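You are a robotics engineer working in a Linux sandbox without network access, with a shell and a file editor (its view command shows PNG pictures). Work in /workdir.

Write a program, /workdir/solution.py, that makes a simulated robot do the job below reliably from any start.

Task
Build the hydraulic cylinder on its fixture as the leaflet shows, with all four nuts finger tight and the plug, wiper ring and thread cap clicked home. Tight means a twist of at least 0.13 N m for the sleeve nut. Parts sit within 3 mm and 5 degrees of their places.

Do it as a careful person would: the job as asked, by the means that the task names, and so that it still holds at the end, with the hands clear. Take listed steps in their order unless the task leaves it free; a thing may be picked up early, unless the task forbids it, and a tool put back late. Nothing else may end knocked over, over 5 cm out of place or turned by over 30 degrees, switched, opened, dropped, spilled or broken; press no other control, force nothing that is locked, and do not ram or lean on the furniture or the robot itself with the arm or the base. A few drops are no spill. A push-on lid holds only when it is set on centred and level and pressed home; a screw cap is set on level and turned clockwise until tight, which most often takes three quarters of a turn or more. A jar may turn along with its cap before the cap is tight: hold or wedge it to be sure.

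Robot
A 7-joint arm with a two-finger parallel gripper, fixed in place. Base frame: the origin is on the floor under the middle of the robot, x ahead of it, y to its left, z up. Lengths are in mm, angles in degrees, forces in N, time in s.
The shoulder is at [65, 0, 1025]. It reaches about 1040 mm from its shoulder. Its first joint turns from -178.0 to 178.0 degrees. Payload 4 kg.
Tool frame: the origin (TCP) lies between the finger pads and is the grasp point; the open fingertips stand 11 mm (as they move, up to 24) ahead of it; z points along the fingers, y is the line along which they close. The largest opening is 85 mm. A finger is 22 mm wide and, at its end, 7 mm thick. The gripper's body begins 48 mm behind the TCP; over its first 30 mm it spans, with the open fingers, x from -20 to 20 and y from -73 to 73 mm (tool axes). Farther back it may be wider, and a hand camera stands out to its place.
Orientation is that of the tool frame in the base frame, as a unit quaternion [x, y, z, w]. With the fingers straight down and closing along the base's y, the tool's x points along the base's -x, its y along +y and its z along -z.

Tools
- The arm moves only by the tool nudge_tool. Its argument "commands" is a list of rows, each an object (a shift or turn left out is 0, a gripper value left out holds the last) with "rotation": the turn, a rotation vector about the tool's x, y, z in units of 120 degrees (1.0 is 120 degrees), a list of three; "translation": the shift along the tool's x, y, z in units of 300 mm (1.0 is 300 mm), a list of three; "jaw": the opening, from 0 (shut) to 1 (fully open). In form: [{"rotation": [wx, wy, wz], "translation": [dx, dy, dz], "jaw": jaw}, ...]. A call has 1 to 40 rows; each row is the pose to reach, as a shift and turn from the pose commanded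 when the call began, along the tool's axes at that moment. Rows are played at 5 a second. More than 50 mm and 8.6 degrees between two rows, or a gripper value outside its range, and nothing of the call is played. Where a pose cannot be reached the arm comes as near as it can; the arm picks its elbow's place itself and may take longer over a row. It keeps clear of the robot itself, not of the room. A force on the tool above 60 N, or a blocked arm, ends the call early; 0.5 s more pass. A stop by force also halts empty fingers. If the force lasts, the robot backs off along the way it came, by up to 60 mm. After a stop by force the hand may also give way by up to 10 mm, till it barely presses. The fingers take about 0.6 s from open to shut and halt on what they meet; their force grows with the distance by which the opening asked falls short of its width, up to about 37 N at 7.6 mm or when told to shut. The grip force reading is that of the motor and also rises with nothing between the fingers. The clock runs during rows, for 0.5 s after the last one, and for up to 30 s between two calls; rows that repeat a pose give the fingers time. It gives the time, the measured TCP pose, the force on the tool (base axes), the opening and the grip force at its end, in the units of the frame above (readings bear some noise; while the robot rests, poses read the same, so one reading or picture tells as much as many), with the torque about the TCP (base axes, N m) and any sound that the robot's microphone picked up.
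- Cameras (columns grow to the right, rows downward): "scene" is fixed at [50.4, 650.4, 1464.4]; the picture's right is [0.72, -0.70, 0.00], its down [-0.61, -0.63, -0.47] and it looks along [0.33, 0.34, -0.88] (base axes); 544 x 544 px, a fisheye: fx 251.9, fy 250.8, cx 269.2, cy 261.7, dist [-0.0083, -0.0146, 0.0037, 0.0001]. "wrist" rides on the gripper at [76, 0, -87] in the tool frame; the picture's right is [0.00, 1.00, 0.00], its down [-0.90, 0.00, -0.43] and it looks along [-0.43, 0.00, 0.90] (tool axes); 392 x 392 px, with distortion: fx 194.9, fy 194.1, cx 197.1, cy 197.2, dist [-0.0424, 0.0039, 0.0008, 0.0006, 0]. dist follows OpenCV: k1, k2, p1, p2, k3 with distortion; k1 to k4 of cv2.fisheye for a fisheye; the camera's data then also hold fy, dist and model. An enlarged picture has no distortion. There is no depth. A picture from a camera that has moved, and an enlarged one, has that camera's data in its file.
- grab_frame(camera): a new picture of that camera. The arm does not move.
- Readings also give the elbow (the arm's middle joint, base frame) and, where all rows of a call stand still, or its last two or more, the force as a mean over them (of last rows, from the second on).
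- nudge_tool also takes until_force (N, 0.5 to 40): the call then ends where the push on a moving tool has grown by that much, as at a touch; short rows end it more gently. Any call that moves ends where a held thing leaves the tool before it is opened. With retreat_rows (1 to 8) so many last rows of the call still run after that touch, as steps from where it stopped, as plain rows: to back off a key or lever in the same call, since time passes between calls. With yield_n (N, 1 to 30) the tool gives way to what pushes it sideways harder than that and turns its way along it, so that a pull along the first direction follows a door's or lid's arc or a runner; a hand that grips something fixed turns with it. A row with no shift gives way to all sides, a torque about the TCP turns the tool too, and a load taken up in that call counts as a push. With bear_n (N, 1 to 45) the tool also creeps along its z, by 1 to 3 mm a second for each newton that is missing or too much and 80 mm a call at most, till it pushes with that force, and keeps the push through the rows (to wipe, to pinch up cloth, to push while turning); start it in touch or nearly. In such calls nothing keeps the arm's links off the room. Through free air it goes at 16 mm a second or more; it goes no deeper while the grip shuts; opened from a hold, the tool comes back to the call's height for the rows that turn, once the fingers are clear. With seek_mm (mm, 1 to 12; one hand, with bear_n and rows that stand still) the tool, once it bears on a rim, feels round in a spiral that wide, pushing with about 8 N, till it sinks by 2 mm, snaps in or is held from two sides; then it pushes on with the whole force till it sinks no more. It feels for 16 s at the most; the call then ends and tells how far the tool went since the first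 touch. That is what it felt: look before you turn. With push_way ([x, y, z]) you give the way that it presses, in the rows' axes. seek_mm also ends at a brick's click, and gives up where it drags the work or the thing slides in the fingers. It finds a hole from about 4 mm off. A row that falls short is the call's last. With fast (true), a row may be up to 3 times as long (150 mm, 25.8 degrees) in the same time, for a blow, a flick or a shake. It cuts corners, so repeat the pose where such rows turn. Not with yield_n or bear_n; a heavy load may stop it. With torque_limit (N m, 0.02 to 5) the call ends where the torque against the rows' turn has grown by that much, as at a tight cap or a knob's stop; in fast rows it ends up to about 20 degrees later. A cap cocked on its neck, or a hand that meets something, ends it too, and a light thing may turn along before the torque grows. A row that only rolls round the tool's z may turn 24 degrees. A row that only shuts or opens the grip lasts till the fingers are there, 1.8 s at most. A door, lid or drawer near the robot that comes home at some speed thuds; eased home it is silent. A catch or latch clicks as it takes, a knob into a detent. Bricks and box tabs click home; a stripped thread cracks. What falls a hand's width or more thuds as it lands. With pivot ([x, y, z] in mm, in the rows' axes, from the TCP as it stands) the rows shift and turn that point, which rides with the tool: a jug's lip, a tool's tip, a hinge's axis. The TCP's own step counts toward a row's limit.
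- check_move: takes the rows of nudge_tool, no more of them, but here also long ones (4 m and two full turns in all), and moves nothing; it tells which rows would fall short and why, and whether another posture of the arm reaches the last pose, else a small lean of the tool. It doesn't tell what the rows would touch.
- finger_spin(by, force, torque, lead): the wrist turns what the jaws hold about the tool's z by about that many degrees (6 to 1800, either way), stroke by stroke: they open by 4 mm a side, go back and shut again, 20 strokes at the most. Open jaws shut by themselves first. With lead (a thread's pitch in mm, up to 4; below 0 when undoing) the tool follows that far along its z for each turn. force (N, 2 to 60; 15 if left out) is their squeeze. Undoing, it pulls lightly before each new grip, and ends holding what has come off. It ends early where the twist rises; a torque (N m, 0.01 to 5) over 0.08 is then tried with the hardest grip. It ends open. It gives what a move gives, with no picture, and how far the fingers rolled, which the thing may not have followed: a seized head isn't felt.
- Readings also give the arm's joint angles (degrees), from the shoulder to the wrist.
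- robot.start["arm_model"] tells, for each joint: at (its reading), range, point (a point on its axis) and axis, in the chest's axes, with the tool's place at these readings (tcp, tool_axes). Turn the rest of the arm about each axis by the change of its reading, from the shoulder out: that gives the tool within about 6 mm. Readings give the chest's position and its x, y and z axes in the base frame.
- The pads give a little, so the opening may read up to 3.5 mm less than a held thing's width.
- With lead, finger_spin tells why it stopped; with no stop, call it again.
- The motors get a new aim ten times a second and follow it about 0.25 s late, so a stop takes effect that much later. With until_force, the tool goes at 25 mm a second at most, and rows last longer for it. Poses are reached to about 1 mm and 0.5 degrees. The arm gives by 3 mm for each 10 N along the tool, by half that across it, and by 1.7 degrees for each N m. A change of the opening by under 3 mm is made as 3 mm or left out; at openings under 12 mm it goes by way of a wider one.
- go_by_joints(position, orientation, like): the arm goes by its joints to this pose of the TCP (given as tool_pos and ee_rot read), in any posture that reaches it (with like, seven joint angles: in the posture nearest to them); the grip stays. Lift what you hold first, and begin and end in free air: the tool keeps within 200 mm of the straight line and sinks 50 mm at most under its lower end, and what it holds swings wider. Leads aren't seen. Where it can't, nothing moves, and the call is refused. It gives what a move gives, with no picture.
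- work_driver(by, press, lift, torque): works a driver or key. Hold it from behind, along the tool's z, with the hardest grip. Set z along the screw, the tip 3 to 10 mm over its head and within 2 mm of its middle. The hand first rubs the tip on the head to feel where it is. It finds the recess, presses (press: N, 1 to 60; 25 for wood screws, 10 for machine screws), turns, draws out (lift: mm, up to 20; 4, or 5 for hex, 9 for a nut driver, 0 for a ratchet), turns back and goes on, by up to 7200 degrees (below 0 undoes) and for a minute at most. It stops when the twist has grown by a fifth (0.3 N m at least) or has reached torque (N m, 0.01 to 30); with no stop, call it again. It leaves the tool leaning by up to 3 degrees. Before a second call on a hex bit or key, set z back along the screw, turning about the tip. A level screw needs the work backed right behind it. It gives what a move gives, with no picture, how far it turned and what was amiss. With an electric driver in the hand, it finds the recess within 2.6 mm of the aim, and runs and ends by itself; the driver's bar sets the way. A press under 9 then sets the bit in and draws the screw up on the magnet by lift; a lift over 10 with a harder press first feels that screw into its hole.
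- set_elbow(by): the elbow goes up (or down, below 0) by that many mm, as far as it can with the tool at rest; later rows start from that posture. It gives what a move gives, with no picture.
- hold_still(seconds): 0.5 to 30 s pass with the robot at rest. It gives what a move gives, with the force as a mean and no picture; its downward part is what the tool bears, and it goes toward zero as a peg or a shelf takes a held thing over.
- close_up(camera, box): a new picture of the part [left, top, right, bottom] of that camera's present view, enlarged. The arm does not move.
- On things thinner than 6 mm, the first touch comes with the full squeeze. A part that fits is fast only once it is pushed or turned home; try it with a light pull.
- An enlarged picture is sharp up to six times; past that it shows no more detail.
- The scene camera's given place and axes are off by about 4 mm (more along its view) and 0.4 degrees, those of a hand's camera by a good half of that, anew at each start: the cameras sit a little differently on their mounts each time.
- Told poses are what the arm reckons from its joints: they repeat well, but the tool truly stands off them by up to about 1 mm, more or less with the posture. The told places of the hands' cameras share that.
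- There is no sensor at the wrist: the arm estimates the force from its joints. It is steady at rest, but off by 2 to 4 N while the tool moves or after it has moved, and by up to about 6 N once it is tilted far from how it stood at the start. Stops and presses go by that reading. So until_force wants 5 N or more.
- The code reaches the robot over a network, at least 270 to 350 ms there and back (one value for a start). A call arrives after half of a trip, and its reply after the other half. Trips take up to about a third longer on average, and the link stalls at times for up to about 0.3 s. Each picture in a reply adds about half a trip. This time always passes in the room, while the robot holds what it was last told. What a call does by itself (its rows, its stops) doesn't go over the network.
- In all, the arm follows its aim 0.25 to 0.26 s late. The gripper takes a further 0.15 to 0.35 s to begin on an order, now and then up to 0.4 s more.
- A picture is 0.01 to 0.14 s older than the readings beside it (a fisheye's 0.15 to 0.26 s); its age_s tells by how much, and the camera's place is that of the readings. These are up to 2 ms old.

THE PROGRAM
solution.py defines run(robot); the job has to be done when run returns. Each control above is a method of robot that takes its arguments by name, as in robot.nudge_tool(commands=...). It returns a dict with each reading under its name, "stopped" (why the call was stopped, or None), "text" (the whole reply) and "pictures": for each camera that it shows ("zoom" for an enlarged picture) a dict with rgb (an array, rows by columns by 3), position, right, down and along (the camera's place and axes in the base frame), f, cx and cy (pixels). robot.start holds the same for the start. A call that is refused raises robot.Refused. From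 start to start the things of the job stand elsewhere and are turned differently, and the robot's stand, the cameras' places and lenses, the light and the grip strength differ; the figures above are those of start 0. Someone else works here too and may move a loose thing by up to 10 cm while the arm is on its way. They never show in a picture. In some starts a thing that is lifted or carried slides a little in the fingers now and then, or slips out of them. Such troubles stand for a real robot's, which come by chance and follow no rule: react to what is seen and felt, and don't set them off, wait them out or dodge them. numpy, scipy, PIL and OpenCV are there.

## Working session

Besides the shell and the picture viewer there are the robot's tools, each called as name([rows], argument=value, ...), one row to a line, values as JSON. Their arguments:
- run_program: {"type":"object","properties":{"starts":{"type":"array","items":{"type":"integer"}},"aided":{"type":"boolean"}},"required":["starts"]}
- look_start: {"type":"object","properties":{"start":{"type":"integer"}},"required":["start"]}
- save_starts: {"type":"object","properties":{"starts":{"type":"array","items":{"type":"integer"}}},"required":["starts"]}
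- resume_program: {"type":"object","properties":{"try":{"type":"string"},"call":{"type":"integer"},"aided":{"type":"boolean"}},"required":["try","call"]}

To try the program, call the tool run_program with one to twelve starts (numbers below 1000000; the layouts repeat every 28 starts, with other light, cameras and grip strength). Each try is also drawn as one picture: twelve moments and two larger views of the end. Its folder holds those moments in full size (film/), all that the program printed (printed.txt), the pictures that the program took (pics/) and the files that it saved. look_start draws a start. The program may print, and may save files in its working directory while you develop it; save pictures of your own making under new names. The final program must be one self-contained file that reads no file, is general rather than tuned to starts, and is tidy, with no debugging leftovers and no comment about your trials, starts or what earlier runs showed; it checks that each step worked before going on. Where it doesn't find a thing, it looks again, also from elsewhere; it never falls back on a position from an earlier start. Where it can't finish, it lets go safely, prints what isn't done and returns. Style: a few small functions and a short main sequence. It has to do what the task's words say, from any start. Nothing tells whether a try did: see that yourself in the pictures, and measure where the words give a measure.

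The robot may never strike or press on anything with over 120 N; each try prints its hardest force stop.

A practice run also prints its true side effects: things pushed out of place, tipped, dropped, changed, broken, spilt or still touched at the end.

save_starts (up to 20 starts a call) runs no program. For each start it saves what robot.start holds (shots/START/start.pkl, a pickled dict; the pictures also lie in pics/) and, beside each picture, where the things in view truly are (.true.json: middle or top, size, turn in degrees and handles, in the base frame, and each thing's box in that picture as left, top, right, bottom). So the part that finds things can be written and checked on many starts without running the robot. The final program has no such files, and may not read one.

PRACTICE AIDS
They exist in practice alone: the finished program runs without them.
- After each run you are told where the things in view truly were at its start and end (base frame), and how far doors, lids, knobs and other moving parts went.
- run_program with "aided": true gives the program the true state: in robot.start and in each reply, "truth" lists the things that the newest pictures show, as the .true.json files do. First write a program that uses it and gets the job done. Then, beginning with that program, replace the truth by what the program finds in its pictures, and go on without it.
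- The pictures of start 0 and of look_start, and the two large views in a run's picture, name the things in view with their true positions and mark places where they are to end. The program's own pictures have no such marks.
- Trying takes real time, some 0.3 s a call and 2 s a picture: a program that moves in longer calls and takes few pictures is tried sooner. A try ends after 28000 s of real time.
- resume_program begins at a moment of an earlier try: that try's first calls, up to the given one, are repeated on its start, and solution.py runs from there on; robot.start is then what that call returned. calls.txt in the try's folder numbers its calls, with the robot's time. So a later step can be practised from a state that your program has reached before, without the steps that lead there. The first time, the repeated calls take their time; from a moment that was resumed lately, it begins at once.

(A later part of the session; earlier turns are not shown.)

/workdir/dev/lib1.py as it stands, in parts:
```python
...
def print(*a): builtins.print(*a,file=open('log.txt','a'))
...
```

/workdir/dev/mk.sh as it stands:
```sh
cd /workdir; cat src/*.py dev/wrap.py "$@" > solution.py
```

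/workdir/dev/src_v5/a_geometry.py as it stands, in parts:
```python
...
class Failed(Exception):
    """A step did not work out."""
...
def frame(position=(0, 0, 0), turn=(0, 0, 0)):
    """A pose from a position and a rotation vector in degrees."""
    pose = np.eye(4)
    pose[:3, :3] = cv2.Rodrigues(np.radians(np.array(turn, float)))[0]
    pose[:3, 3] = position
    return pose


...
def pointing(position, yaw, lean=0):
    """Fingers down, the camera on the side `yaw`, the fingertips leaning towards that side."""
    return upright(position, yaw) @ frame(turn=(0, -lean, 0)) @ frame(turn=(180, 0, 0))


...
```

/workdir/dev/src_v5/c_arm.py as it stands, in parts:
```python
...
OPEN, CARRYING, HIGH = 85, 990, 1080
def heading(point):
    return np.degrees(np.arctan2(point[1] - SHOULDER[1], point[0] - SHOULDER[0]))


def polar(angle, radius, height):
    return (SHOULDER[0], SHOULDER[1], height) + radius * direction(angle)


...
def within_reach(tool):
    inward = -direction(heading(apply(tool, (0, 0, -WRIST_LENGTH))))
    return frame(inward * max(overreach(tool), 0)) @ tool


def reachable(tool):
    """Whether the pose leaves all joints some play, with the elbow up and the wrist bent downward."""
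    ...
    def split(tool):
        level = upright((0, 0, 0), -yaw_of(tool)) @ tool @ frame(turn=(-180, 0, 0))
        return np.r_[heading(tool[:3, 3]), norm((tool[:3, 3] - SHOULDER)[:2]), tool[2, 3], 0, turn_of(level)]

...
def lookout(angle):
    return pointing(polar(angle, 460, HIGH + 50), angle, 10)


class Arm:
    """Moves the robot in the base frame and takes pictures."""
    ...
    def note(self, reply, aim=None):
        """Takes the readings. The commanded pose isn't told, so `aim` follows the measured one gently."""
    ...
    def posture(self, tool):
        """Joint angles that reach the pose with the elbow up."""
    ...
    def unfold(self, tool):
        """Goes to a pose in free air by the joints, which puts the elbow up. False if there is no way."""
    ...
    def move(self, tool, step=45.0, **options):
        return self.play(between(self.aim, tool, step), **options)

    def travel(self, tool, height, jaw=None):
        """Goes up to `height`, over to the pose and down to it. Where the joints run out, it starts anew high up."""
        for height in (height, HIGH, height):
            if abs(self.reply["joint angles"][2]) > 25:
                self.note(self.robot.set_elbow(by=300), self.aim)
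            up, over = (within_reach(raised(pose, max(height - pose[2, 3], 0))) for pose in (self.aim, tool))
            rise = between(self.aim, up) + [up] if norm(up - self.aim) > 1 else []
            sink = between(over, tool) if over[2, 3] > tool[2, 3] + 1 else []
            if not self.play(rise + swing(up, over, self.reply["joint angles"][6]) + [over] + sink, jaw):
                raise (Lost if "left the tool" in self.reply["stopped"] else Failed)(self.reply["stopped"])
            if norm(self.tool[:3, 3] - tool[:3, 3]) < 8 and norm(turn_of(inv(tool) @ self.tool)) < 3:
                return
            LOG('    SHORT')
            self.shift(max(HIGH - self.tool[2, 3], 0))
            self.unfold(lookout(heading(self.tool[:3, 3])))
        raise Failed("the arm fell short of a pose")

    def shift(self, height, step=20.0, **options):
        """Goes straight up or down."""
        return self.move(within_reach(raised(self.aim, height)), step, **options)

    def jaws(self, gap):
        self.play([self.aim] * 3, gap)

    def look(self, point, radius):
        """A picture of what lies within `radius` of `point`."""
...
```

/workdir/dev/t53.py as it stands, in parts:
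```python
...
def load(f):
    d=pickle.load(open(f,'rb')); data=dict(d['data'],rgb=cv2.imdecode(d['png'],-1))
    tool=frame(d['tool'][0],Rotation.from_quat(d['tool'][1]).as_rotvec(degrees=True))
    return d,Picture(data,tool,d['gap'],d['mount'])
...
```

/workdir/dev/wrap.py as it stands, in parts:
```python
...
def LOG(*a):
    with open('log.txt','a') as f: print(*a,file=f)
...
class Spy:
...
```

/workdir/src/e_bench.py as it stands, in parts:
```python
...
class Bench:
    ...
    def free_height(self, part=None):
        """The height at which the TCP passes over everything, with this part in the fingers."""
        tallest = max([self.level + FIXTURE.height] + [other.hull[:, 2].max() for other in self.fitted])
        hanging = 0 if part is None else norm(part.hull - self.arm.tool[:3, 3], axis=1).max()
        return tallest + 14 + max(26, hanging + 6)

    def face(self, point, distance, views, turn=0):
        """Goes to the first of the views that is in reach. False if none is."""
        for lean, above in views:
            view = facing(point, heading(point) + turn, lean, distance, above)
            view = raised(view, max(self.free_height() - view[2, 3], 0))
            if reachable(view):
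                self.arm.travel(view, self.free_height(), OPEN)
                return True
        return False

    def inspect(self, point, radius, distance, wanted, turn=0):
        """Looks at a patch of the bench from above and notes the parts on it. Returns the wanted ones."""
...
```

```bash
cd /workdir && head -12 runs/070_start258/printed.txt | cut -c1-170; python3 - <<'EOF'
import re,glob,numpy as np
rows=[]
for f in glob.glob('/workdir/runs/0[4-6]*/log.txt'):
    for l in open(f):
        m=re.search(r' p(\[[^\]]*\]).* j(\[[^\]]*\])',l)
        if m:
            j=eval(m[2]); p=eval(m[1])
            rows.append((j[0],f.split('/')[-2],l.split()[0],l.split()[3][:40],p,j,'reach' in l and 'set_el' not in l))
rows.sort(reverse=True)
print(len(rows), len({r[1] for r in rows}))
for r in rows[:45]: print(r)
print([ (t,sum(r[0]>t for r in rows),len({r[1] for r in rows if r[0]>t})) for t in (80,85,90,95,100)])
EOF
```

```text
[1. 0. 0.] 5 every row is in reach ['stopped', 'text', 'every row is in reach', 'pictures']
[1. 0. 0.] 30 every row is in reach ['stopped', 'text', 'every row is in reach', 'pictures']
[0. 1. 0.] 5 every row is in reach ['stopped', 'text', 'every row is in reach', 'pictures']
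[0. 1. 0.] 30 would fall short: row 1 (row 1: the arm would meet the robot's body; short by 19.0 mm and 0.0 degrees; another posture of the arm reaches the last pose) ['s
[0. 0. 1.] 5 would fall short: row 1 (row 1: the arm would meet the robot's body; short by 5.0 mm and 0.0 degrees; another posture of the arm reaches the last pose) ['sto
[0. 0. 1.] 30 would fall short: row 1 (row 1: the arm would meet the robot's body; short by 30.0 mm and 0.0 degrees; another posture of the arm reaches the last pose) ['s
[-1. -0. -0.] 5 every row is in reach ['stopped', 'text', 'every row is in reach', 'pictures']
[-1. -0. -0.] 30 would fall short: row 1 (row 1: the arm would meet the robot's body; short by 20.0 mm and 0.0 degrees; another posture of the arm reaches the last pose) 
[-0. -1. -0.] 5 would fall short: row 1 (row 1: the arm would meet the robot's body; short by 5.0 mm and 0.0 degrees; another posture of the arm reaches the last pose) ['
[-0. -1. -0.] 30 would fall short: row 1 (row 1: the arm would meet the robot's body; short by 30.0 mm and 0.0 degrees; another posture of the arm reaches the last pose) 
[-0. -0. -1.] 5 every row is in reach ['stopped', 'text', 'every row is in reach', 'pictures']
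[-0. -0. -1.] 30 every row is in reach ['stopped', 'text', 'every row is in reach', 'pictures']
17584 68
(113, '044_start2', '547', 'travel<face<inspect<survey<find', [-113.7, 632.4, 1115.1], [113, 42, 14, 34, -3, 91, -27], False)
(111, '061_start3', '74', 'travel<carry<put_down<fetch<set_on', [249.2, 568.9, 933.8], [111, 48, 39, 77, 13, 58, -89], False)
(110, '061_start26', '250', 'travel<face<inspect<survey<find', [-112.2, 633.2, 1115.2], [110, 42, 6, 34, 3, 91, -29], False)
(109, '061_start19', '273', 'travel<carry<put_down<fetch<set_on', [40.8, 525.9, 792.4], [109, 63, -14, 75, 56, 82, -147], False)
(109, '049_start193', '185', 'let_go<put_down<fetch<set_on<fit_part', [275.1, 564.9, 854.1], [109, 57, 27, 85, 45, 51, -123], False)
(108, '061_start3', '78', 'let_go<set_down<put_down<fetch<set_on', [196.2, 587.5, 800.5], [108, 73, 31, 50, 16, 81, -117], False)
(108, '061_start3', '77', 'jaws<let_go<set_down<put_down<fetch', [240.4, 573.0, 762.5], [108, 76, 36, 56, 12, 72, -115], False)
(108, '061_start3', '76', 'move<shift<set_down<put_down<fetch', [240.4, 573.0, 762.6], [108, 76, 36, 56, 12, 72, -115], False)
(108, '061_start3', '75', 'travel<carry<put_down<fetch<set_on', [240.3, 572.7, 782.7], [108, 74, 36, 56, 12, 73, -114], False)
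(108, '061_start19', '292', 'let_go<set_down<put_down<fetch<set_on', [41.1, 528.7, 800.7], [108, 64, -14, 70, 53, 86, -146], False)
(108, '061_start19', '291', 'jaws<let_go<set_down<put_down<fetch', [87.3, 525.2, 762.0], [108, 65, -5, 75, 50, 76, -145], False)
(108, '061_start19', '290', 'move<shift<set_down<put_down<fetch', [87.3, 525.2, 762.0], [108, 65, -5, 75, 50, 76, -145], False)
(108, '061_start19', '289', 'travel<carry<put_down<fetch<set_on', [87.9, 525.3, 780.8], [108, 63, -5, 76, 50, 77, -144], False)
(108, '061_start19', '276', 'let_go<set_down<put_down<fetch<set_on', [-4.6, 525.1, 810.9], [108, 65, -25, 70, 60, 93, -149], False)
(108, '061_start19', '275', 'jaws<let_go<set_down<put_down<fetch', [41.4, 525.7, 772.9], [108, 65, -16, 75, 58, 82, -148], False)
(108, '061_start19', '274', 'move<shift<set_down<put_down<fetch', [41.4, 525.7, 772.9], [108, 65, -16, 75, 58, 82, -148], False)
(108, '061_start15', '375', 'travel<face<inspect<survey<find', [-60.4, 675.3, 1106.3], [108, 43, 9, 35, 4, 85, -30], False)
(108, '061_start12', '301', 'let_go<set_down<put_down<fetch<set_on', [84.1, 615.8, 800.5], [108, 73, 0, 45, 44, 89, -127], False)
(108, '061_start12', '300', 'jaws<let_go<set_down<put_down<fetch', [129.4, 609.6, 761.9], [108, 74, 11, 51, 36, 79, -126], False)
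(108, '061_start12', '299', 'move<shift<set_down<put_down<fetch', [129.4, 609.7, 762.0], [108, 74, 11, 51, 36, 79, -126], False)
(108, '061_start12', '298', 'travel<carry<put_down<fetch<set_on', [128.7, 610.6, 782.3], [108, 72, 11, 52, 36, 80, -125], False)
(108, '061_start12', '286', 'let_go<set_down<put_down<fetch<set_on', [89.1, 615.2, 821.6], [108, 65, 10, 51, 28, 81, 60], False)
(108, '061_start12', '285', 'jaws<let_go<set_down<put_down<fetch', [127.1, 610.4, 775.8], [108, 68, 16, 56, 24, 72, 62], False)
(108, '061_start12', '284', 'move<shift<set_down<put_down<fetch', [127.1, 610.4, 775.7], [108, 68, 16, 56, 24, 72, 62], False)
(108, '061_start12', '283', 'travel<carry<put_down<fetch<set_on', [127.1, 610.2, 795.6], [108, 66, 16, 57, 24, 73, 62], False)
(108, '049_start193', '184', 'jaws<let_go<put_down<fetch<set_on', [324.4, 568.5, 820.7], [108, 63, 36, 84, 39, 42, -118], False)
(108, '049_start193', '183', 'move<shift<put_down<fetch<set_on', [324.4, 568.4, 820.6], [108, 63, 36, 84, 39, 42, -118], False)
(108, '049_start193', '182', 'travel<carry<put_down<fetch<set_on', [324.1, 569.3, 837.8], [108, 61, 36, 84, 39, 43, -117], False)
(108, '044_start10', '108', 'travel<face<inspect<survey<find', [-36.6, 739.4, 1065.2], [108, 43, 5, 50, 20, 61, -45], False)
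(107, '044_start10', '94', 'travel<face<inspect<survey<find', [-152.7, 635.7, 1106.2], [107, 41, -18, 41, 25, 84, -39], False)
(106, '061_start7', '195', 'travel<take<fetch<set_on<fit_part', [242.5, 452.5, 820.5], [106, 60, 28, 79, 20, 71, -129], False)
(106, '057_start9', '211', 'travel<take<fetch<set_on<fit_part', [207.5, 576.0, 819.9], [106, 56, 11, 86, 54, 53, -129], False)
(106, '054_start16', '269', 'travel<face<inspect<survey<find', [-50.0, 633.2, 1114.0], [106, 39, 6, 40, 3, 88, -29], False)
(105, '053_start17', '83', 'travel<take<fetch<set_on<fit_part', [169.3, 571.4, 818.7], [105, 55, 3, 87, 60, 59, -134], False)
(105, '049_start98', '204', 'let_go<put_down<fetch<set_on<fit_part', [213.0, 584.9, 819.3], [105, 51, 26, 84, 17, 41, -90], False)
(105, '043_start18', '595', 'travel<take<turn_over<fit_part<fit_part', [149.2, 499.4, 820.0], [105, 50, -4, 101, 66, 61, -147], False)
(105, '043_start18', '380', 'travel<take<turn_over<fit_part<build', [149.5, 500.1, 818.6], [105, 51, -4, 101, 66, 61, -147], False)
(105, '043_start18', '283', 'let_go<put_down<fetch<set_on<fit_part', [183.1, 506.2, 814.4], [105, 46, 10, 102, 52, 43, -130], False)
(104, '054_start16', '68', 'travel<take<fetch<set_on<fit_part', [77.4, 497.2, 820.0], [104, 45, -11, 104, 65, 55, 39], False)
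(104, '053_start0', '98', 'travel<take<fetch<set_on<fit_part', [337.5, 307.5, 818.4], [104, 52, 35, 112, 33, 42, -134], False)
(104, '043_start18', '584', 'travel<take<turn_over<fit_part<fit_part', [156.0, 500.6, 818.1], [104, 51, -3, 101, 66, 60, -147], False)
(104, '043_start18', '369', 'travel<take<turn_over<fit_part<build', [155.6, 501.0, 818.6], [104, 50, -3, 101, 66, 60, -147], False)
(103, '061_start7', '200', 'take<fetch<set_on<fit_part<build', [296.9, 417.6, 825.8], [103, 57, 30, 88, 23, 62, -127], False)
(103, '061_start7', '198', 'jaws<take<fetch<set_on<fit_part', [297.1, 418.2, 766.0], [103, 64, 29, 87, 22, 58, -131], False)
(103, '061_start7', '197', 'take<fetch<set_on<fit_part<build', [297.3, 418.1, 766.0], [103, 64, 29, 87, 22, 58, -131], False)
[(80, 826, 55), (85, 536, 50), (90, 336, 44), (95, 184, 32), (100, 60, 18)]
```

```bash
cd /workdir && cat > dev/e31.py <<'EOF'
def run(robot):
    def short(r): return [l for l in r['text'].split('\n') if l.split(':')[0] in ('tool_pos','joint angles','elbow') or l.split(':')[0] not in _STD]
    print(short(robot.start))
EOF
sh dev/mk.sh dev/aid.py dev/e31.py; python3 - <<'EOF'
import json,numpy as np,cv2
d=json.load(open('/workdir/runs/068_start258/pics/032_wrist.json'))
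print(d)
K=np.array([[d['f'],0,d['cx']],[0,d['fy'],d['cy']],[0,0,1]])
for name,px in dict(flange=(315,570),mast=(272,700),corner1=(295,532),corner2=(465,530),base=(400,650)).items():
    u=cv2.undistortPoints(np.array([[np.array(px)*392/800.]]),K,np.array(d['dist']))[0,0]
    r=u[0]*np.array(d['right'])+u[1]*np.array(d['down'])+np.array(d['along'])
    for z in (740,900,1000):
        print(name,z,(np.array(d['position'])+r*(z-d['position'][2])/r[2]).round())
EOF
```

```text
{'position': [90.7, 539.3, 1219.2], 'right': [0.9982, -0.0594, -0.0043], 'down': [-0.0561, -0.9628, 0.2644], 'along': [-0.0198, -0.2636, -0.9644], 'f': 194.9, 'cx': 197.1, 'cy': 197.2, 'fy': 194.1, 'dist': [-0.0424, 0.0039, 0.0008, 0.0006, 0], 'model': 'radial', 'age_s': 0.101}
flange 740 [-59. 167. 740.]
flange 900 [ -9. 291. 900.]
flange 1000 [  22.  369. 1000.]
mast 740 [-162.  -84.  740.]
mast 900 [-77. 124. 900.]
mast 1000 [ -25.  254. 1000.]
corner1 740 [-79. 231. 740.]
corner1 900 [-22. 334. 900.]
corner1 1000 [  13.  398. 1000.]
corner2 740 [156. 221. 740.]
corner2 900 [134. 327. 900.]
corner2 1000 [ 121.  394. 1000.]
base 740 [ 54.  14. 740.]
base 900 [ 66. 189. 900.]
base 1000 [  74.  299. 1000.]
```

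resume_program(try="066_start258", call=21)

```text
start 258: the program ran to its end; ended at 55 s after 0 calls; force stops 0; side effects: none; picture: runs/071_start258/film.png
truly, at the start (base frame, mm): barrel seal middle [214.0, 470.0, 754.0], turned -39.0 degrees; cylinder barrel middle [253.0, 386.0, 775.0], turned -65.0 degrees; piston rod middle [71.0, 594.0, 808.0], turned -39.0 degrees; stop tube middle [164.0, 397.0, 751.0], turned 47.0 degrees; gland bush middle [170.0, 629.0, 749.0], turned 9.0 degrees; head cap middle [291.0, 572.0, 754.0], turned -35.0 degrees; sleeve nut middle [272.0, 306.0, 750.0], turned -47.0 degrees; sleeve nut middle [537.0, 174.0, 750.0], turned 54.0 degrees; sleeve nut middle [459.0, 218.0, 750.0], turned -149.0 degrees; sleeve nut middle [650.0, 391.0, 750.0], turned 104.0 degrees; wiper ring middle [362.0, 206.0, 745.0], turned -86.0 degrees; thread cap middle [492.0, 242.0, 749.0], turned -169.0 degrees; seal rest middle [214.0, 470.0, 746.0], turned -39.0 degrees
truly, at the end (base frame, mm): barrel seal middle [214.0, 470.0, 754.0], turned -39.0 degrees; cylinder barrel middle [253.0, 386.0, 775.0], turned -65.0 degrees; piston rod middle [71.0, 594.0, 808.0], turned -39.0 degrees; stop tube middle [164.0, 397.0, 751.0], turned 47.0 degrees; gland bush middle [170.0, 629.0, 749.0], turned 9.0 degrees; head cap middle [291.0, 572.0, 754.0], turned -35.0 degrees; sleeve nut middle [272.0, 306.0, 750.0], turned -47.0 degrees; sleeve nut middle [537.0, 174.0, 750.0], turned 54.0 degrees; sleeve nut middle [459.0, 218.0, 750.0], turned -149.0 degrees; wiper ring middle [362.0, 206.0, 745.0], turned -86.0 degrees; port plug middle [513.0, 471.0, 750.0], turned -24.0 degrees; thread cap middle [492.0, 242.0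, 749.0], turned -169.0 degrees; seal rest middle [214.0, 470.0, 746.0], turned -39.0 degrees
['tool_pos: [85.8, 479.6, 1121.2]', 'joint angles: [99.7, 15.3, 18.2, 76.2, -5.8, 79.0, 4.8]', 'elbow: [47.1, 111.9, 1430.1]']
```

resume_program(try="066_start258", call=20)

```text
start 258: the program ran to its end; ended at 48 s after 0 calls; force stops 0; side effects: none; picture: runs/072_start258/film.png
truly, at the start (base frame, mm): barrel seal middle [214.0, 470.0, 754.0], turned -39.0 degrees; cylinder barrel middle [253.0, 386.0, 775.0], turned -65.0 degrees; piston rod middle [71.0, 594.0, 808.0], turned -39.0 degrees; stop tube middle [164.0, 397.0, 751.0], turned 47.0 degrees; gland bush middle [170.0, 629.0, 749.0], turned 9.0 degrees; head cap middle [291.0, 572.0, 754.0], turned -35.0 degrees; sleeve nut middle [272.0, 306.0, 750.0], turned -47.0 degrees; sleeve nut middle [537.0, 174.0, 750.0], turned 54.0 degrees; sleeve nut middle [459.0, 218.0, 750.0], turned -149.0 degrees; sleeve nut middle [650.0, 391.0, 750.0], turned 104.0 degrees; wiper ring middle [362.0, 206.0, 745.0], turned -86.0 degrees; thread cap middle [492.0, 242.0, 749.0], turned -169.0 degrees; seal rest middle [214.0, 470.0, 746.0], turned -39.0 degrees
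truly, at the end (base frame, mm): barrel seal middle [214.0, 470.0, 754.0], turned -39.0 degrees; cylinder barrel middle [253.0, 386.0, 775.0], turned -65.0 degrees; piston rod middle [71.0, 594.0, 808.0], turned -39.0 degrees; stop tube middle [164.0, 397.0, 751.0], turned 47.0 degrees; gland bush middle [170.0, 629.0, 749.0], turned 9.0 degrees; head cap middle [291.0, 572.0, 754.0], turned -35.0 degrees; sleeve nut middle [272.0, 306.0, 750.0], turned -47.0 degrees; sleeve nut middle [537.0, 174.0, 750.0], turned 54.0 degrees; sleeve nut middle [459.0, 218.0, 750.0], turned -149.0 degrees; wiper ring middle [362.0, 206.0, 745.0], turned -86.0 degrees; port plug middle [513.0, 471.0, 750.0], turned -24.0 degrees; thread cap middle [492.0, 242.0, 749.0], turned -169.0 degrees; seal rest middle [214.0, 470.0, 746.0], turned -39.0 degrees; cylinder leaflet middle [683.0, 557.0, 873.0], turned -49.0 degrees
['tool_pos: [388.8, 403.4, 838.5]', 'joint angles: [61.7, 41.3, 18.2, 88.4, -15.0, 52.7, 6.4]', 'elbow: [198.1, 242.9, 1340.1]']
```

```bash
cd /workdir && python3 - <<'EOF'
import pickle,glob,numpy as np,cv2,os
per={}
for f in sorted(glob.glob('runs/*/p0002.pk')):
    s=int(f.split('start')[1].split('/')[0])
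    try: d=pickle.load(open(f,'rb'))
    except Exception: continue
    if 'search_fixture' in d.get('who',''): per[s]=cv2.imdecode(d['png'],1)[...,::-1]
for f in sorted(glob.glob('runs/06[56]*/pics/00[1-3]_zoom.png')+glob.glob('runs/05*/pics/00[1-3]_zoom.png')):
    s=int(f.split('start')[1].split('/')[0]); per.setdefault(s,cv2.imread(f))
print(sorted(per))
ims=[]
for s in sorted(per,key=lambda s:(s%28,s)):
    im=cv2.resize(per[s],(392,392))[230:392,60:330].copy(); im=cv2.resize(im,(200,120)); cv2.putText(im,f'{s%28}:{s}',(2,14),0,0.5,(0,255,255),2); ims.append(im)
ims=ims[:80]
while len(ims)%8: ims.append(ims[0]*0)
cv2.imwrite('dev/m_mast.png',np.vstack([np.hstack(ims[i:i+8]) for i in range(0,len(ims),8)]))
EOF
```

```text
[0, 1, 2, 3, 6, 7, 8, 9, 10, 12, 13, 14, 15, 16, 17, 18, 19, 20, 21, 22, 24, 25, 26, 27, 28, 29, 30, 32, 33, 34, 35, 37, 40, 41, 43, 44, 45, 46, 48, 49, 51, 53, 54, 55, 56, 57, 58, 59, 60, 61, 62, 63, 64, 65, 66, 67, 68, 69, 70, 71, 72, 73, 74, 75, 76, 77, 78, 79, 80, 81, 82, 83, 84, 85, 86, 87, 88, 89, 90, 91, 92, 93, 94, 95, 96, 97, 98, 99, 112, 121, 152, 161, 165, 189, 193, 196, 197, 199, 201, 212, 213, 214, 215, 217, 218, 219, 221, 226, 228, 230, 231, 232, 233, 236, 238, 244, 248, 250, 251, 252, 253, 254, 255, 256, 257, 258, 259, 260, 261, 262, 263]
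```

View /workdir/dev/m_mast.png

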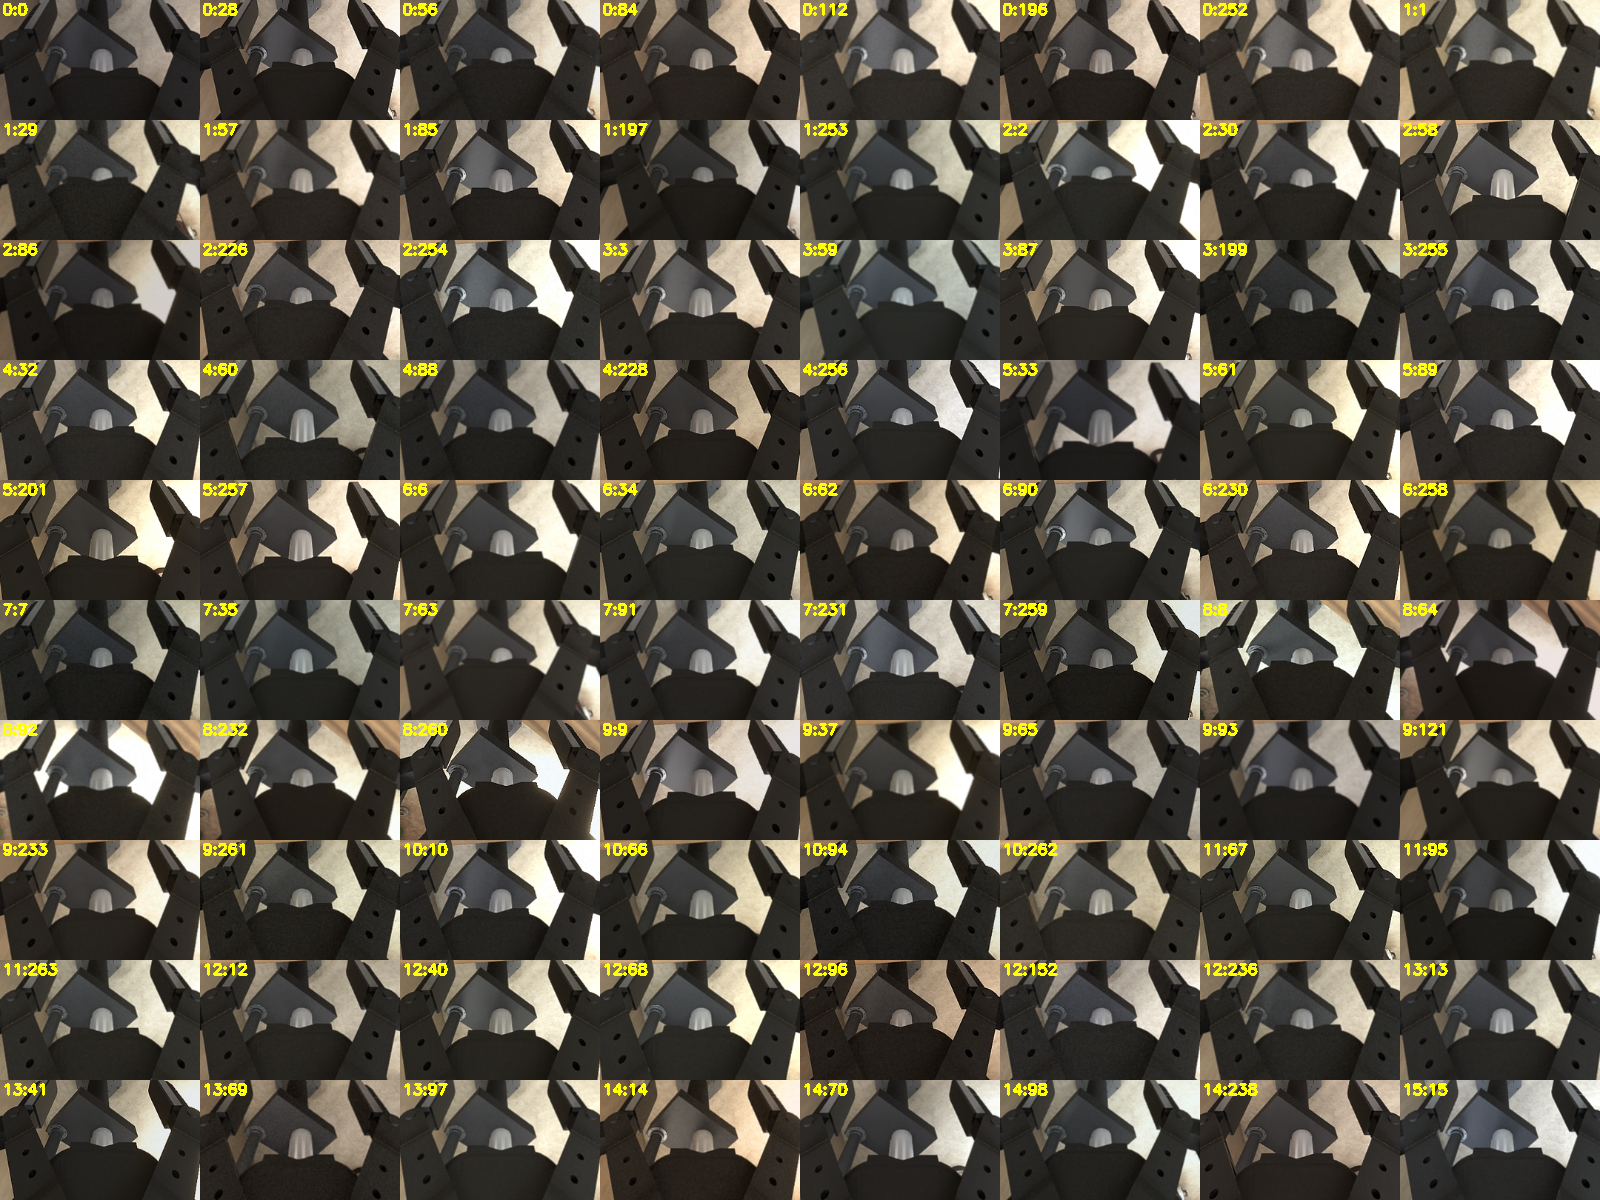

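```bash
cd /workdir && grep -n "class Failed" -B2 -A10 src/*.py && python3 - <<'EOF'
import re
p='/workdir/src/c_arm.py'
s=open(p).read()
s=s.replace('''            LOG('    SHORT')
            self.shift(max(HIGH - self.tool[2, 3], 0))
            self.unfold(lookout(heading(self.tool[:3, 3])))
        raise Failed("the arm fell short of a pose")
''','''            LOG('    SHORT')
            self.work_free()
        raise OutOfReach("the arm fell short of a pose")

    def work_free(self):
        """Unfolds the arm high up. An elbow that is held up by the robot's body is first eased forward or down."""
        self.shift(max(HIGH - self.tool[2, 3], 0))
        for ahead, left, down in ((45, 0, 0), (30, 30, 30), (45, -20, 30), (0, 0, 30)) * 2:
            if self.unfold(lookout(min(heading(self.tool[:3, 3]), 60))):
                return
            down = np.clip(self.tool[2, 3] - HIGH + 30, 0, down)
            self.move(within_reach(frame((ahead, left, -down)) @ self.aim), 15)
''')
open(p,'w').write(s)
EOF
cat > dev/e32.py <<'EOF'
def run(robot):
    global SPY
    SPY=Spy(robot); arm=Arm(SPY)
    rng=np.random.default_rng(int(robot.start['tool_pos'][0]*10)%1000)
    for i in range(30):
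        t=lookout(45); t=pointing(polar(45,540,1060),45,0)
        like=arm.posture(t); sw=rng.uniform(10,50); like[0]+=sw*0.9; like[2]+=sw
        arm.work_free()
        try: arm.note(SPY.go_by_joints(position=t[:3,3].tolist(),like=like.tolist(),orientation=Rotation.from_matrix(t[:3,:3]).as_quat().tolist()))
        except robot.Refused: LOG('    setup refused'); continue
        for k in range(2):
            h=rng.uniform(70,112) if k==0 else rng.uniform(20,70); r=rng.uniform(340,600); z=rng.uniform(980,1130); turn=rng.uniform(-50,50)
            tool=pointing(polar(h,r,z),h+turn,10)
            if not reachable(tool): continue
            n=SPY.n; j=np.round(arm.reply['joint angles']).astype(int).tolist()
            try: arm.travel(tool,980); res='ok'
            except Failed as e: res='FAILED '+str(e)
            LOG('    case',i,k,np.round([h,r,z,turn]).tolist(),j[:3],np.round(arm.reply['joint angles'][:3]).tolist(),SPY.n-n,res)
EOF
```

```text
src/a_geometry.py-16-
src/a_geometry.py-17-
src/a_geometry.py:18:class Failed(Exception):
src/a_geometry.py-19-    """A step did not work out."""
src/a_geometry.py-20-
src/a_geometry.py-21-
src/a_geometry.py-22-class Lost(Failed):
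src/a_geometry.py-23-    """A part is not where it should be, in the fingers or on the bench."""
src/a_geometry.py-24-
src/a_geometry.py-25-
src/a_geometry.py-26-# ---------------------------------------------------------------- poses
src/a_geometry.py-27-
src/a_geometry.py-28-def frame(position=(0, 0, 0), turn=(0, 0, 0)):
```

```bash
cd /workdir && python3 - <<'EOF'
p='/workdir/src/a_geometry.py'
s=open(p).read()
s=s.replace('''    """A part is not where it should be, in the fingers or on the bench."""
''','''    """A part is not where it should be, in the fingers or on the bench."""


class OutOfReach(Failed):
    """The arm can't get to a pose."""
''')
open(p,'w').write(s)
EOF
sh dev/mk.sh dev/aid.py dev/e32.py
```

```text
(no output)
```

run_program(starts=[258], aided=true)

```text
start 258: the program ran to its end; ended at 456 s after 172 calls; force stops 0; side effects: none; picture: runs/073_start258/film.png
truly, at the start (base frame, mm): barrel seal middle [214.0, 470.0, 754.0], turned -39.0 degrees; cylinder barrel middle [253.0, 386.0, 775.0], turned -65.0 degrees; piston rod middle [71.0, 594.0, 808.0], turned -39.0 degrees; stop tube middle [164.0, 397.0, 751.0], turned 47.0 degrees; gland bush middle [170.0, 629.0, 749.0], turned 9.0 degrees; head cap middle [291.0, 572.0, 754.0], turned -35.0 degrees; sleeve nut middle [272.0, 306.0, 750.0], turned -47.0 degrees; sleeve nut middle [537.0, 174.0, 750.0], turned 54.0 degrees; sleeve nut middle [459.0, 218.0, 750.0], turned -149.0 degrees; sleeve nut middle [650.0, 391.0, 750.0], turned 104.0 degrees; wiper ring middle [362.0, 206.0, 745.0], turned -86.0 degrees; thread cap middle [492.0, 242.0, 749.0], turned -169.0 degrees; seal rest middle [214.0, 470.0, 746.0], turned -39.0 degrees
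truly, at the end (base frame, mm): barrel seal middle [214.0, 470.0, 754.0], turned -39.0 degrees; cylinder barrel middle [253.0, 386.0, 775.0], turned -65.0 degrees; piston rod middle [71.0, 594.0, 808.0], turned -39.0 degrees; stop tube middle [164.0, 397.0, 751.0], turned 47.0 degrees; gland bush middle [170.0, 629.0, 749.0], turned 9.0 degrees; head cap middle [291.0, 572.0, 754.0], turned -35.0 degrees; sleeve nut middle [272.0, 306.0, 750.0], turned -47.0 degrees; sleeve nut middle [537.0, 174.0, 750.0], turned 54.0 degrees; sleeve nut middle [459.0, 218.0, 750.0], turned -149.0 degrees; sleeve nut middle [650.0, 391.0, 750.0], turned 104.0 degrees; wiper ring middle [362.0, 206.0, 745.0], turned -86.0 degrees; port plug middle [513.0, 471.0, 750.0], turned -24.0 degrees; thread cap middle [492.0, 242.0, 749.0], turned -169.0 degrees
```

```bash
cd /workdir && d=$(ls -d runs/* | tail -1); echo $d; grep "^    " $d/log.txt | tr '\n' ';' | sed 's/;    SHORT/ SHORT/g' | tr ';' '\n' | sed 's/\.0//g'
```

```text
runs/073_start258
    case 0 0 [73, 597, 1078, 9] [57, 33, 24] [79, 33, 13] 1 ok
    case 0 1 [64, 500, 998, 24] [79, 33, 13] [70, 22, 12] 1 ok
    case 1 0 [79, 576, 1073, 46] [67, 36, 47] [74, 32, -1] 2 ok
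    case 1 1 [53, 418, 997, -2] [74, 32, -1] [68, 11, 18] 1 ok
    case 2 0 [72, 531, 991, 19] [57, 33, 24] [76, 26, 9] 1 ok
    case 2 1 [38, 469, 1060, -1] [76, 26, 9] [58, 15, 27] 1 ok
    case 3 0 [95, 355, 1096, 18] [61, 34, 34] [86, -1, -6] 2 ok
    case 3 1 [43, 540, 1096, -8] [86, -1, -6] [58, 25, 24] 1 ok
    case 4 0 [107, 478, 1040, -43] [57, 33, 25] [87, 23, -37] 1 ok
    case 4 1 [41, 468, 1076, -18] [87, 23, -37] [31, 16, -17] 2 ok
    case 5 0 [112, 349, 1076, -34] [61, 34, 33] [42, 19, -95] 2 ok
    case 5 1 [54, 559, 1125, 8] [42, 19, -95] [24, 44, -79] 2 ok
    case 6 0 [75, 354, 1066, 15] [50, 32, 12] [66, -0, -6] 1 ok
    case 6 1 [44, 583, 1079, 12] [66, 0, -6] [47, 31, 9] 1 ok
    case 7 0 [88, 441, 983, -44] [62, 35, 36] [94, 17, 0] 2 ok
    case 7 1 [39, 551, 1055, -40] [94, 17, 0] [54, 29, 19] 1 ok
    case 8 0 [106, 401, 1115, -22] [56, 33, 22] [53, 17, -74] 1 ok
    case 8 1 [42, 574, 1026, -20] [53, 17, -74] [20, 38, -48] 2 ok
    case 9 0 [105, 407, 1106, 50] [62, 34, 35] [100, 8, 1] 2 ok
    case 9 1 [52, 523, 1094, 25] [100, 8, 1] [50, 22, 1] 1 ok
    case 10 0 [104, 515, 995, 9] [56, 33, 22] [93, 24, -15] 1 ok
    case 10 1 [36, 529, 1005, 6] [93, 24, -15] [40, 25, 8] 1 ok
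    case 11 0 [103, 425, 1055, 29] [54, 33, 17] [87, 11, -14] 1 ok
    case 11 1 [56, 378, 1062, 8] [87, 11, -14] [61, 3, 6] 1 ok
    case 12 0 [84, 370, 1123, 27] [62, 34, 36] [81, 1, 1] 2 ok
    case 12 1 [62, 508, 1064, 16] [81, 1, 1] [70, 21, 14] 1 ok
    case 13 0 [95, 532, 992, -10] [57, 33, 24] [96, 26, 0] 1 ok
    case 13 1 [24, 571, 1035, 12] [96, 26, 0] [32, 30, 16] 1 ok
    case 14 0 [84, 503, 983, 16] [54, 33, 18] [81, 23, -1] 1 ok
    case 14 1 [63, 429, 1111, -13] [81, 23, -1] [74, 8, 12] 1 ok
    case 15 0 [87, 429, 1029, 28] [54, 33, 18] [78, 12, -6] 1 ok
    case 15 1 [40, 352, 1074, 15] [78, 12, -6] [51, -2, 14] 1 ok
    case 16 0 [95, 423, 1063, 27] [61, 34, 33] [91, 10, -0] 2 ok
    case 16 1 [42, 378, 1020, 27] [91, 10, 0] [60, 5, 25] 1 ok
    case 17 0 [89, 346, 1000, -16] [58, 33, 27] [80, 2, -13] 2 ok
    case 17 1 [26, 552, 1100, -30] [80, 2, -13] [39, 28, 18] 1 ok
    case 18 0 [109, 356, 1109, -21] [51, 32, 12] [32, 10, -90] 1 ok
    case 18 1 [37, 541, 991, 7] [32, 10, -90] [4, 39, -59] 2 ok
    case 19 0 [108, 580, 1039, -1] [56, 33, 22] [98, 32, -18] 1 ok
    case 19 1 [28, 437, 1065, -4] [98, 32, -18] [35, 10, 8] 1 ok
    case 20 0 [99, 589, 1067, 21] [57, 33, 24] [98, 32, 1] 1 ok
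    case 20 1 [47, 472, 1092, 7] [98, 32, 1] [63, 15, 23] 1 ok
    case 21 0 [73, 355, 1015, 40] [60, 34, 30] [61, 4, -6] 2 ok
    case 21 1 [68, 429, 1031, -5] [61, 4, -6] [67, 11, -3] 1 ok
    case 22 0 [109, 367, 1043, -24] [61, 34, 34] [48, 15, -79] 2 ok
    case 22 1 [40, 538, 1047, 48] [48, 15, -79] [2, 46, -76] 2 ok
    case 23 0 [75, 470, 1035, -50] [54, 33, 18] [95, 19, 20] 1 ok
    case 23 1 [68, 476, 1090, -42] [95, 19, 20] [87, 18, 21] 1 ok
    case 24 0 [89, 404, 1111, 33] [59, 34, 29] [73, 7, -13] 2 ok
    case 24 1 [48, 384, 1056, 43] [73, 7, -13] [45, 6, 4] 1 ok
    case 25 0 [111, 362, 1082, 44] [57, 33, 25] [65, 4, -42] 2 ok
    case 25 1 [69, 410, 1032, -4] [65, 4, -42] [52, 9, -20] 2 ok
    case 26 0 [90, 398, 1128, -44] [62, 35, 36] [47, 14, -62] 2 ok
    case 26 1 [37, 575, 1051, -14] [47, 14, -62] [15, 37, -48] 2 ok
    case 27 0 [97, 525, 1124, 24] [58, 33, 26] [83, 24, -19] 2 ok
    case 27 1 [49, 576, 1067, 38] [83, 24, -19] [43, 32, -4] 1 ok
    case 28 0 [109, 347, 1113, -3] [54, 33, 18] [18, 11, -102] 1 ok
    case 28 1 [44, 464, 1094, 36] [18, 11, -102] [-4, 33, -78] 2 ok
    case 29 0 [103, 432, 1041, 2] [51, 32, 12] [85, 12, -21] 1 ok
    case 29 1 [26, 398, 1066, 35] [85, 12, -21] [28, 6, 8] 1 ok
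```

```bash
cd /workdir && cat > dev/e31.py <<'EOF'
def run(robot):
    global SPY
    SPY=Spy(robot); arm=Arm(SPY)
    try: arm.travel(pointing((283.5,264.3,1120),49.7,10),920,OPEN); print('ok')
    except Failed as e: print(e)
EOF
sh dev/mk.sh dev/aid.py dev/e31.py
```

```text
(no output)
```

resume_program(try="066_start258", call=21)

```text
start 258: the program ran to its end; ended at 62 s after 5 calls; force stops 0; side effects: none; picture: runs/074_start258/film.png
truly, at the start (base frame, mm): barrel seal middle [214.0, 470.0, 754.0], turned -39.0 degrees; cylinder barrel middle [253.0, 386.0, 775.0], turned -65.0 degrees; piston rod middle [71.0, 594.0, 808.0], turned -39.0 degrees; stop tube middle [164.0, 397.0, 751.0], turned 47.0 degrees; gland bush middle [170.0, 629.0, 749.0], turned 9.0 degrees; head cap middle [291.0, 572.0, 754.0], turned -35.0 degrees; sleeve nut middle [272.0, 306.0, 750.0], turned -47.0 degrees; sleeve nut middle [537.0, 174.0, 750.0], turned 54.0 degrees; sleeve nut middle [459.0, 218.0, 750.0], turned -149.0 degrees; sleeve nut middle [650.0, 391.0, 750.0], turned 104.0 degrees; wiper ring middle [362.0, 206.0, 745.0], turned -86.0 degrees; thread cap middle [492.0, 242.0, 749.0], turned -169.0 degrees; seal rest middle [214.0, 470.0, 746.0], turned -39.0 degrees
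truly, at the end (base frame, mm): barrel seal middle [214.0, 470.0, 754.0], turned -39.0 degrees; cylinder barrel middle [253.0, 386.0, 775.0], turned -65.0 degrees; piston rod middle [71.0, 594.0, 808.0], turned -39.0 degrees; stop tube middle [164.0, 397.0, 751.0], turned 47.0 degrees; gland bush middle [170.0, 629.0, 749.0], turned 9.0 degrees; head cap middle [291.0, 572.0, 754.0], turned -35.0 degrees; sleeve nut middle [272.0, 306.0, 750.0], turned -47.0 degrees; sleeve nut middle [537.0, 174.0, 750.0], turned 54.0 degrees; sleeve nut middle [459.0, 218.0, 750.0], turned -149.0 degrees; sleeve nut middle [650.0, 391.0, 750.0], turned 104.0 degrees; wiper ring middle [362.0, 206.0, 745.0], turned -86.0 degrees; port plug middle [513.0, 471.0, 750.0], turned -24.0 degrees; thread cap middle [492.0, 242.0, 749.0], turned -169.0 degrees; seal rest middle [214.0, 470.0, 746.0], turned -39.0 degrees
ok
```

```bash
cd /workdir && d=$(ls -d runs/* | tail -1); echo $d; cut -c1-420 $d/log.txt | sed 's/F\[.*\] g/g/'
```

```text
runs/074_start258
2 56.0 nudge_ travel {'commands': 9, 'd': [-200.6, 209.5, -36.0], 'jaw': 85.0} p[86.3, 479.6, 1120.8] yaw86.7 z[ 0.5 10.2] g85.3/0.0 j[100, 15, 18, 76, -6, 79, 5]  ["out of reach, approached as far as the arm can: row 1 (row 1: the arm would meet the robot's body; short by 42.0 mm and 5.0 degrees)"]
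    SHORT
3 57.1 nudge_ move<shift<work_free<travel {'commands': 1, 'd': [-0.0, 0.0, 0.0], 'jaw': -1.0} p[86.3, 479.6, 1120.8] yaw86.7 z[ 0.5 10.2] g85.3/0.1 j[100, 15, 18, 76, -6, 79, 5]  ['mean force: [1.13, 2.98, 1.34]']
4 60.4 go_by_ unfold<work_free<travel {} p[290.6, 397.8, 1130.1] yaw59.9 z[5.  8.5] g85.3/0.0 j[61, 13, 1, 77, 0, 80, 0]  
5 62.2 nudge_ travel {'commands': 5, 'd': [-119.0, 60.9, -10.5], 'jaw': 85.0} p[283.1, 263.9, 1119.2] yaw49.9 z[6.6 8. ] g85.3/0.1 j[54, -3, 4, 97, 0, 76, 0]  
```

```bash
cd /workdir && python3 - <<'EOF'
import re
p='/workdir/src/c_arm.py'
s=open(p).read()
a=s.index('    def work_free(self):'); b=s.index('    def shift(self')
s=s[:a]+'''    def work_free(self):
        """Unfolds the arm high up, and so far to the front that the elbow is clear of the robot's mast."""
        self.shift(max(HIGH - self.tool[2, 3], 0))
        if not self.unfold(lookout(min(heading(self.tool[:3, 3]), 60))):
            self.unfold(lookout(30))

'''+s[b:]
open(p,'w').write(s)
p='/workdir/src/e_bench.py'
s=open(p).read()
s=s.replace('''            if reachable(view):
                self.arm.travel(view, self.free_height(), OPEN)
                return True
        return False
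''','''            if reachable(view):
                with suppress(OutOfReach):
                    self.arm.travel(view, self.free_height(), OPEN)
                    return True
        return False
''')
open(p,'w').write(s)
EOF
head -16 src/a_geometry.py; cat runs/066_start259/printed.txt; wc -l runs/066_start259/calls.txt; tail -1 runs/066_start259/calls.txt; cat dev/slips2.py | head -40; cat dev/mont.py
```

```text
"""Builds the hydraulic cylinder on its fixture, in the order of the leaflet.

Poses are 4x4 matrices in the base frame (mm). A part's frame sits in the middle of its foot,
z along its axis. Parts are found by matching their outlines to the wrist camera's pictures.
"""
import re
from dataclasses import dataclass
from itertools import product

import cv2
import numpy as np
from numpy.linalg import inv, norm
from scipy.optimize import least_squares
from scipy.spatial import cKDTree
from scipy.spatial.transform import Rotation

the head cap slipped out; trying again
the head cap slipped out; trying again
the head cap slipped out; trying again
the head cap did not sit well in the fingers; trying again
the head cap slipped out; trying again
The cylinder is built.
523 runs/066_start259/calls.txt
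523 1776.4 s nudge_tool
import glob,re,sys,os,numpy as np
rows=[];N=0
for d in sorted(glob.glob('/workdir/runs/*')):
    if d.split('/')[-1][:3]<'020' or not os.path.exists(d+'/log.txt'): continue
    L=open(d+'/log.txt').read().split('\n'); p0=None; fx=None
    for i,l in enumerate(L):
        if l.startswith('    FIX'): fx=np.array(eval(re.search(r'\[.*?\]',l)[0])); yaw=np.radians(float(l.split('] ')[1].split()[0]))
        if 'jaws<take' in l and "'jaw': 0.0" in l: p0=np.array(eval(re.search(r' p(\[.*?\])',l)[1])); N+=1
        m=re.match(r'    LOST the ([a-z ]+) slipped out',l)
        if m and p0 is not None and fx is not None:
            prev=next(x for x in L[i::-1] if ' p[' in x); p=np.array(eval(re.search(r' p(\[.*?\])',prev)[1]))
            nxt=next((x for x in L[i:] if x.startswith('    measured '+m[1])),None)
            if not nxt or ' at ' not in nxt: continue
            R=np.array([[np.cos(yaw),np.sin(yaw)],[-np.sin(yaw),np.cos(yaw)]]); q=R@(p-fx)[:2]
            at=np.array(eval(nxt.split(' at ')[1]))
            rows.append((round(p[2]-p0[2]),round(np.linalg.norm((p-p0)[:2])),m[1],round(np.linalg.norm(at[:2]-q)),re.search(r'true \(?(\w+)',nxt)[1]))
print(N,len(rows))
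for r in sorted(rows): print('up %d side %d %s -> %d mm away, tilt %s'%r)
import sys,pickle,numpy as np,cv2,glob
from PIL import Image
def mont(files,out,cols=3,size=None,rot=False,labels=True):
    ims=[]
    for f in files:
        im=pickle.load(open(f,'rb'))['rgb'] if f.endswith('pkl') else np.array(Image.open(f).convert('RGB'))
        im=np.ascontiguousarray(im[::-1,::-1] if rot else im)
        if size: im=cv2.resize(im,(size,size),interpolation=cv2.INTER_CUBIC if size>im.shape[0] else cv2.INTER_AREA)
        if labels: cv2.putText(im,f.split('/')[-1][:-4],(3,14),0,0.5,(255,255,0),1)
        ims.append(im)
    while len(ims)%cols: ims.append(np.zeros_like(ims[0]))
    Image.fromarray(np.vstack([np.hstack(ims[i:i+cols]) for i in range(0,len(ims),cols)])).save(out)
if __name__=='__main__':
    mont(sys.argv[5:],sys.argv[1],int(sys.argv[2]),int(sys.argv[3]),sys.argv[4]=='r')
```

```bash
cd /workdir && sed -i 's/^import re$/import re\nfrom contextlib import suppress/' src/a_geometry.py && python3 - <<'EOF'
import glob,re,collections
c=collections.Counter(); n=0; per=[]
for f in sorted(glob.glob('runs/*/printed.txt')):
    t=open(f).read()
    if 'built' not in t and 'Stopped' not in t: continue
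    k=int(f.split('/')[1][:3])
    m=re.findall(r'the ([a-z ]+) slipped out',t)
    n+=1; c.update(m)
    if 'head cap' in m: per.append((f.split('/')[1],m))
print(n,c); print(*per,sep='\n')
EOF
ls runs/066_start259/pics | grep png | wc -l; python3 - <<'EOF'
import glob,json
fs=sorted(glob.glob('/workdir/runs/066_start259/pics/*.png'))
print([f.split('/')[-1][:3] for f in fs])
EOF
```

```text
144 Counter({'head cap': 13, 'stop tube': 13, 'sleeve nut': 13, 'piston rod': 13, 'barrel seal': 8, 'cylinder barrel': 6, 'wiper ring': 6, 'gland bush': 4, 'port plug': 3, 'seal rest': 3, 'thread cap': 1})
('032_start102', ['head cap'])
('037_start104', ['head cap', 'head cap', 'head cap'])
('037_start106', ['head cap', 'sleeve nut'])
('040_start145', ['cylinder barrel', 'head cap'])
('044_start13', ['head cap', 'sleeve nut'])
('047_start152', ['head cap', 'sleeve nut', 'sleeve nut', 'thread cap'])
('056_start9', ['head cap'])
('066_start259', ['head cap', 'head cap', 'head cap', 'head cap'])
175
['000', '000', '003', '005', '008', '012', '014', '017', '021', '029', '031', '034', '038', '041', '043', '046', '047', '049', '052', '056', '060', '061', '082', '083', '086', '089', '092', '096', '097', '116', '117', '119', '121', '125', '128', '129', '135', '137', '138', '141', '143', '147', '150', '151', '157', '159', '160', '162', '165', '168', '171', '172', '178', '180', '181', '184', '186', '189', '197', '198', '201', '203', '206', '210', '211', '226', '227', '229', '232', '235', '238', '239', '241', '244', '247', '250', '251', '254', '258', '261', '267', '269', '270', '272', '274', '278', '282', '283', '285', '287', '290', '294', '295', '298', '302', '305', '314', '315', '317', '319', '323', '327', '328', '330', '332', '335', '339', '340', '343', '347', '349', '350', '352', '354', '358',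 '365', '366', '368', '370', '373', '377', '378', '387', '389', '390', '392', '394', '397', '404', '405', '407', '410', '413', '416', '417', '426', '428', '429', '431', '433', '436', '439', '440', '449', '451', '452', '454', '456', '459', '462', '463', '472', '474', '480', '487', '493', '499', '506', '512', '518', '524', '525', '527', '530', '533', '536', '537', '555', '556', '558', '560', '563', '566', '567', '583']
```

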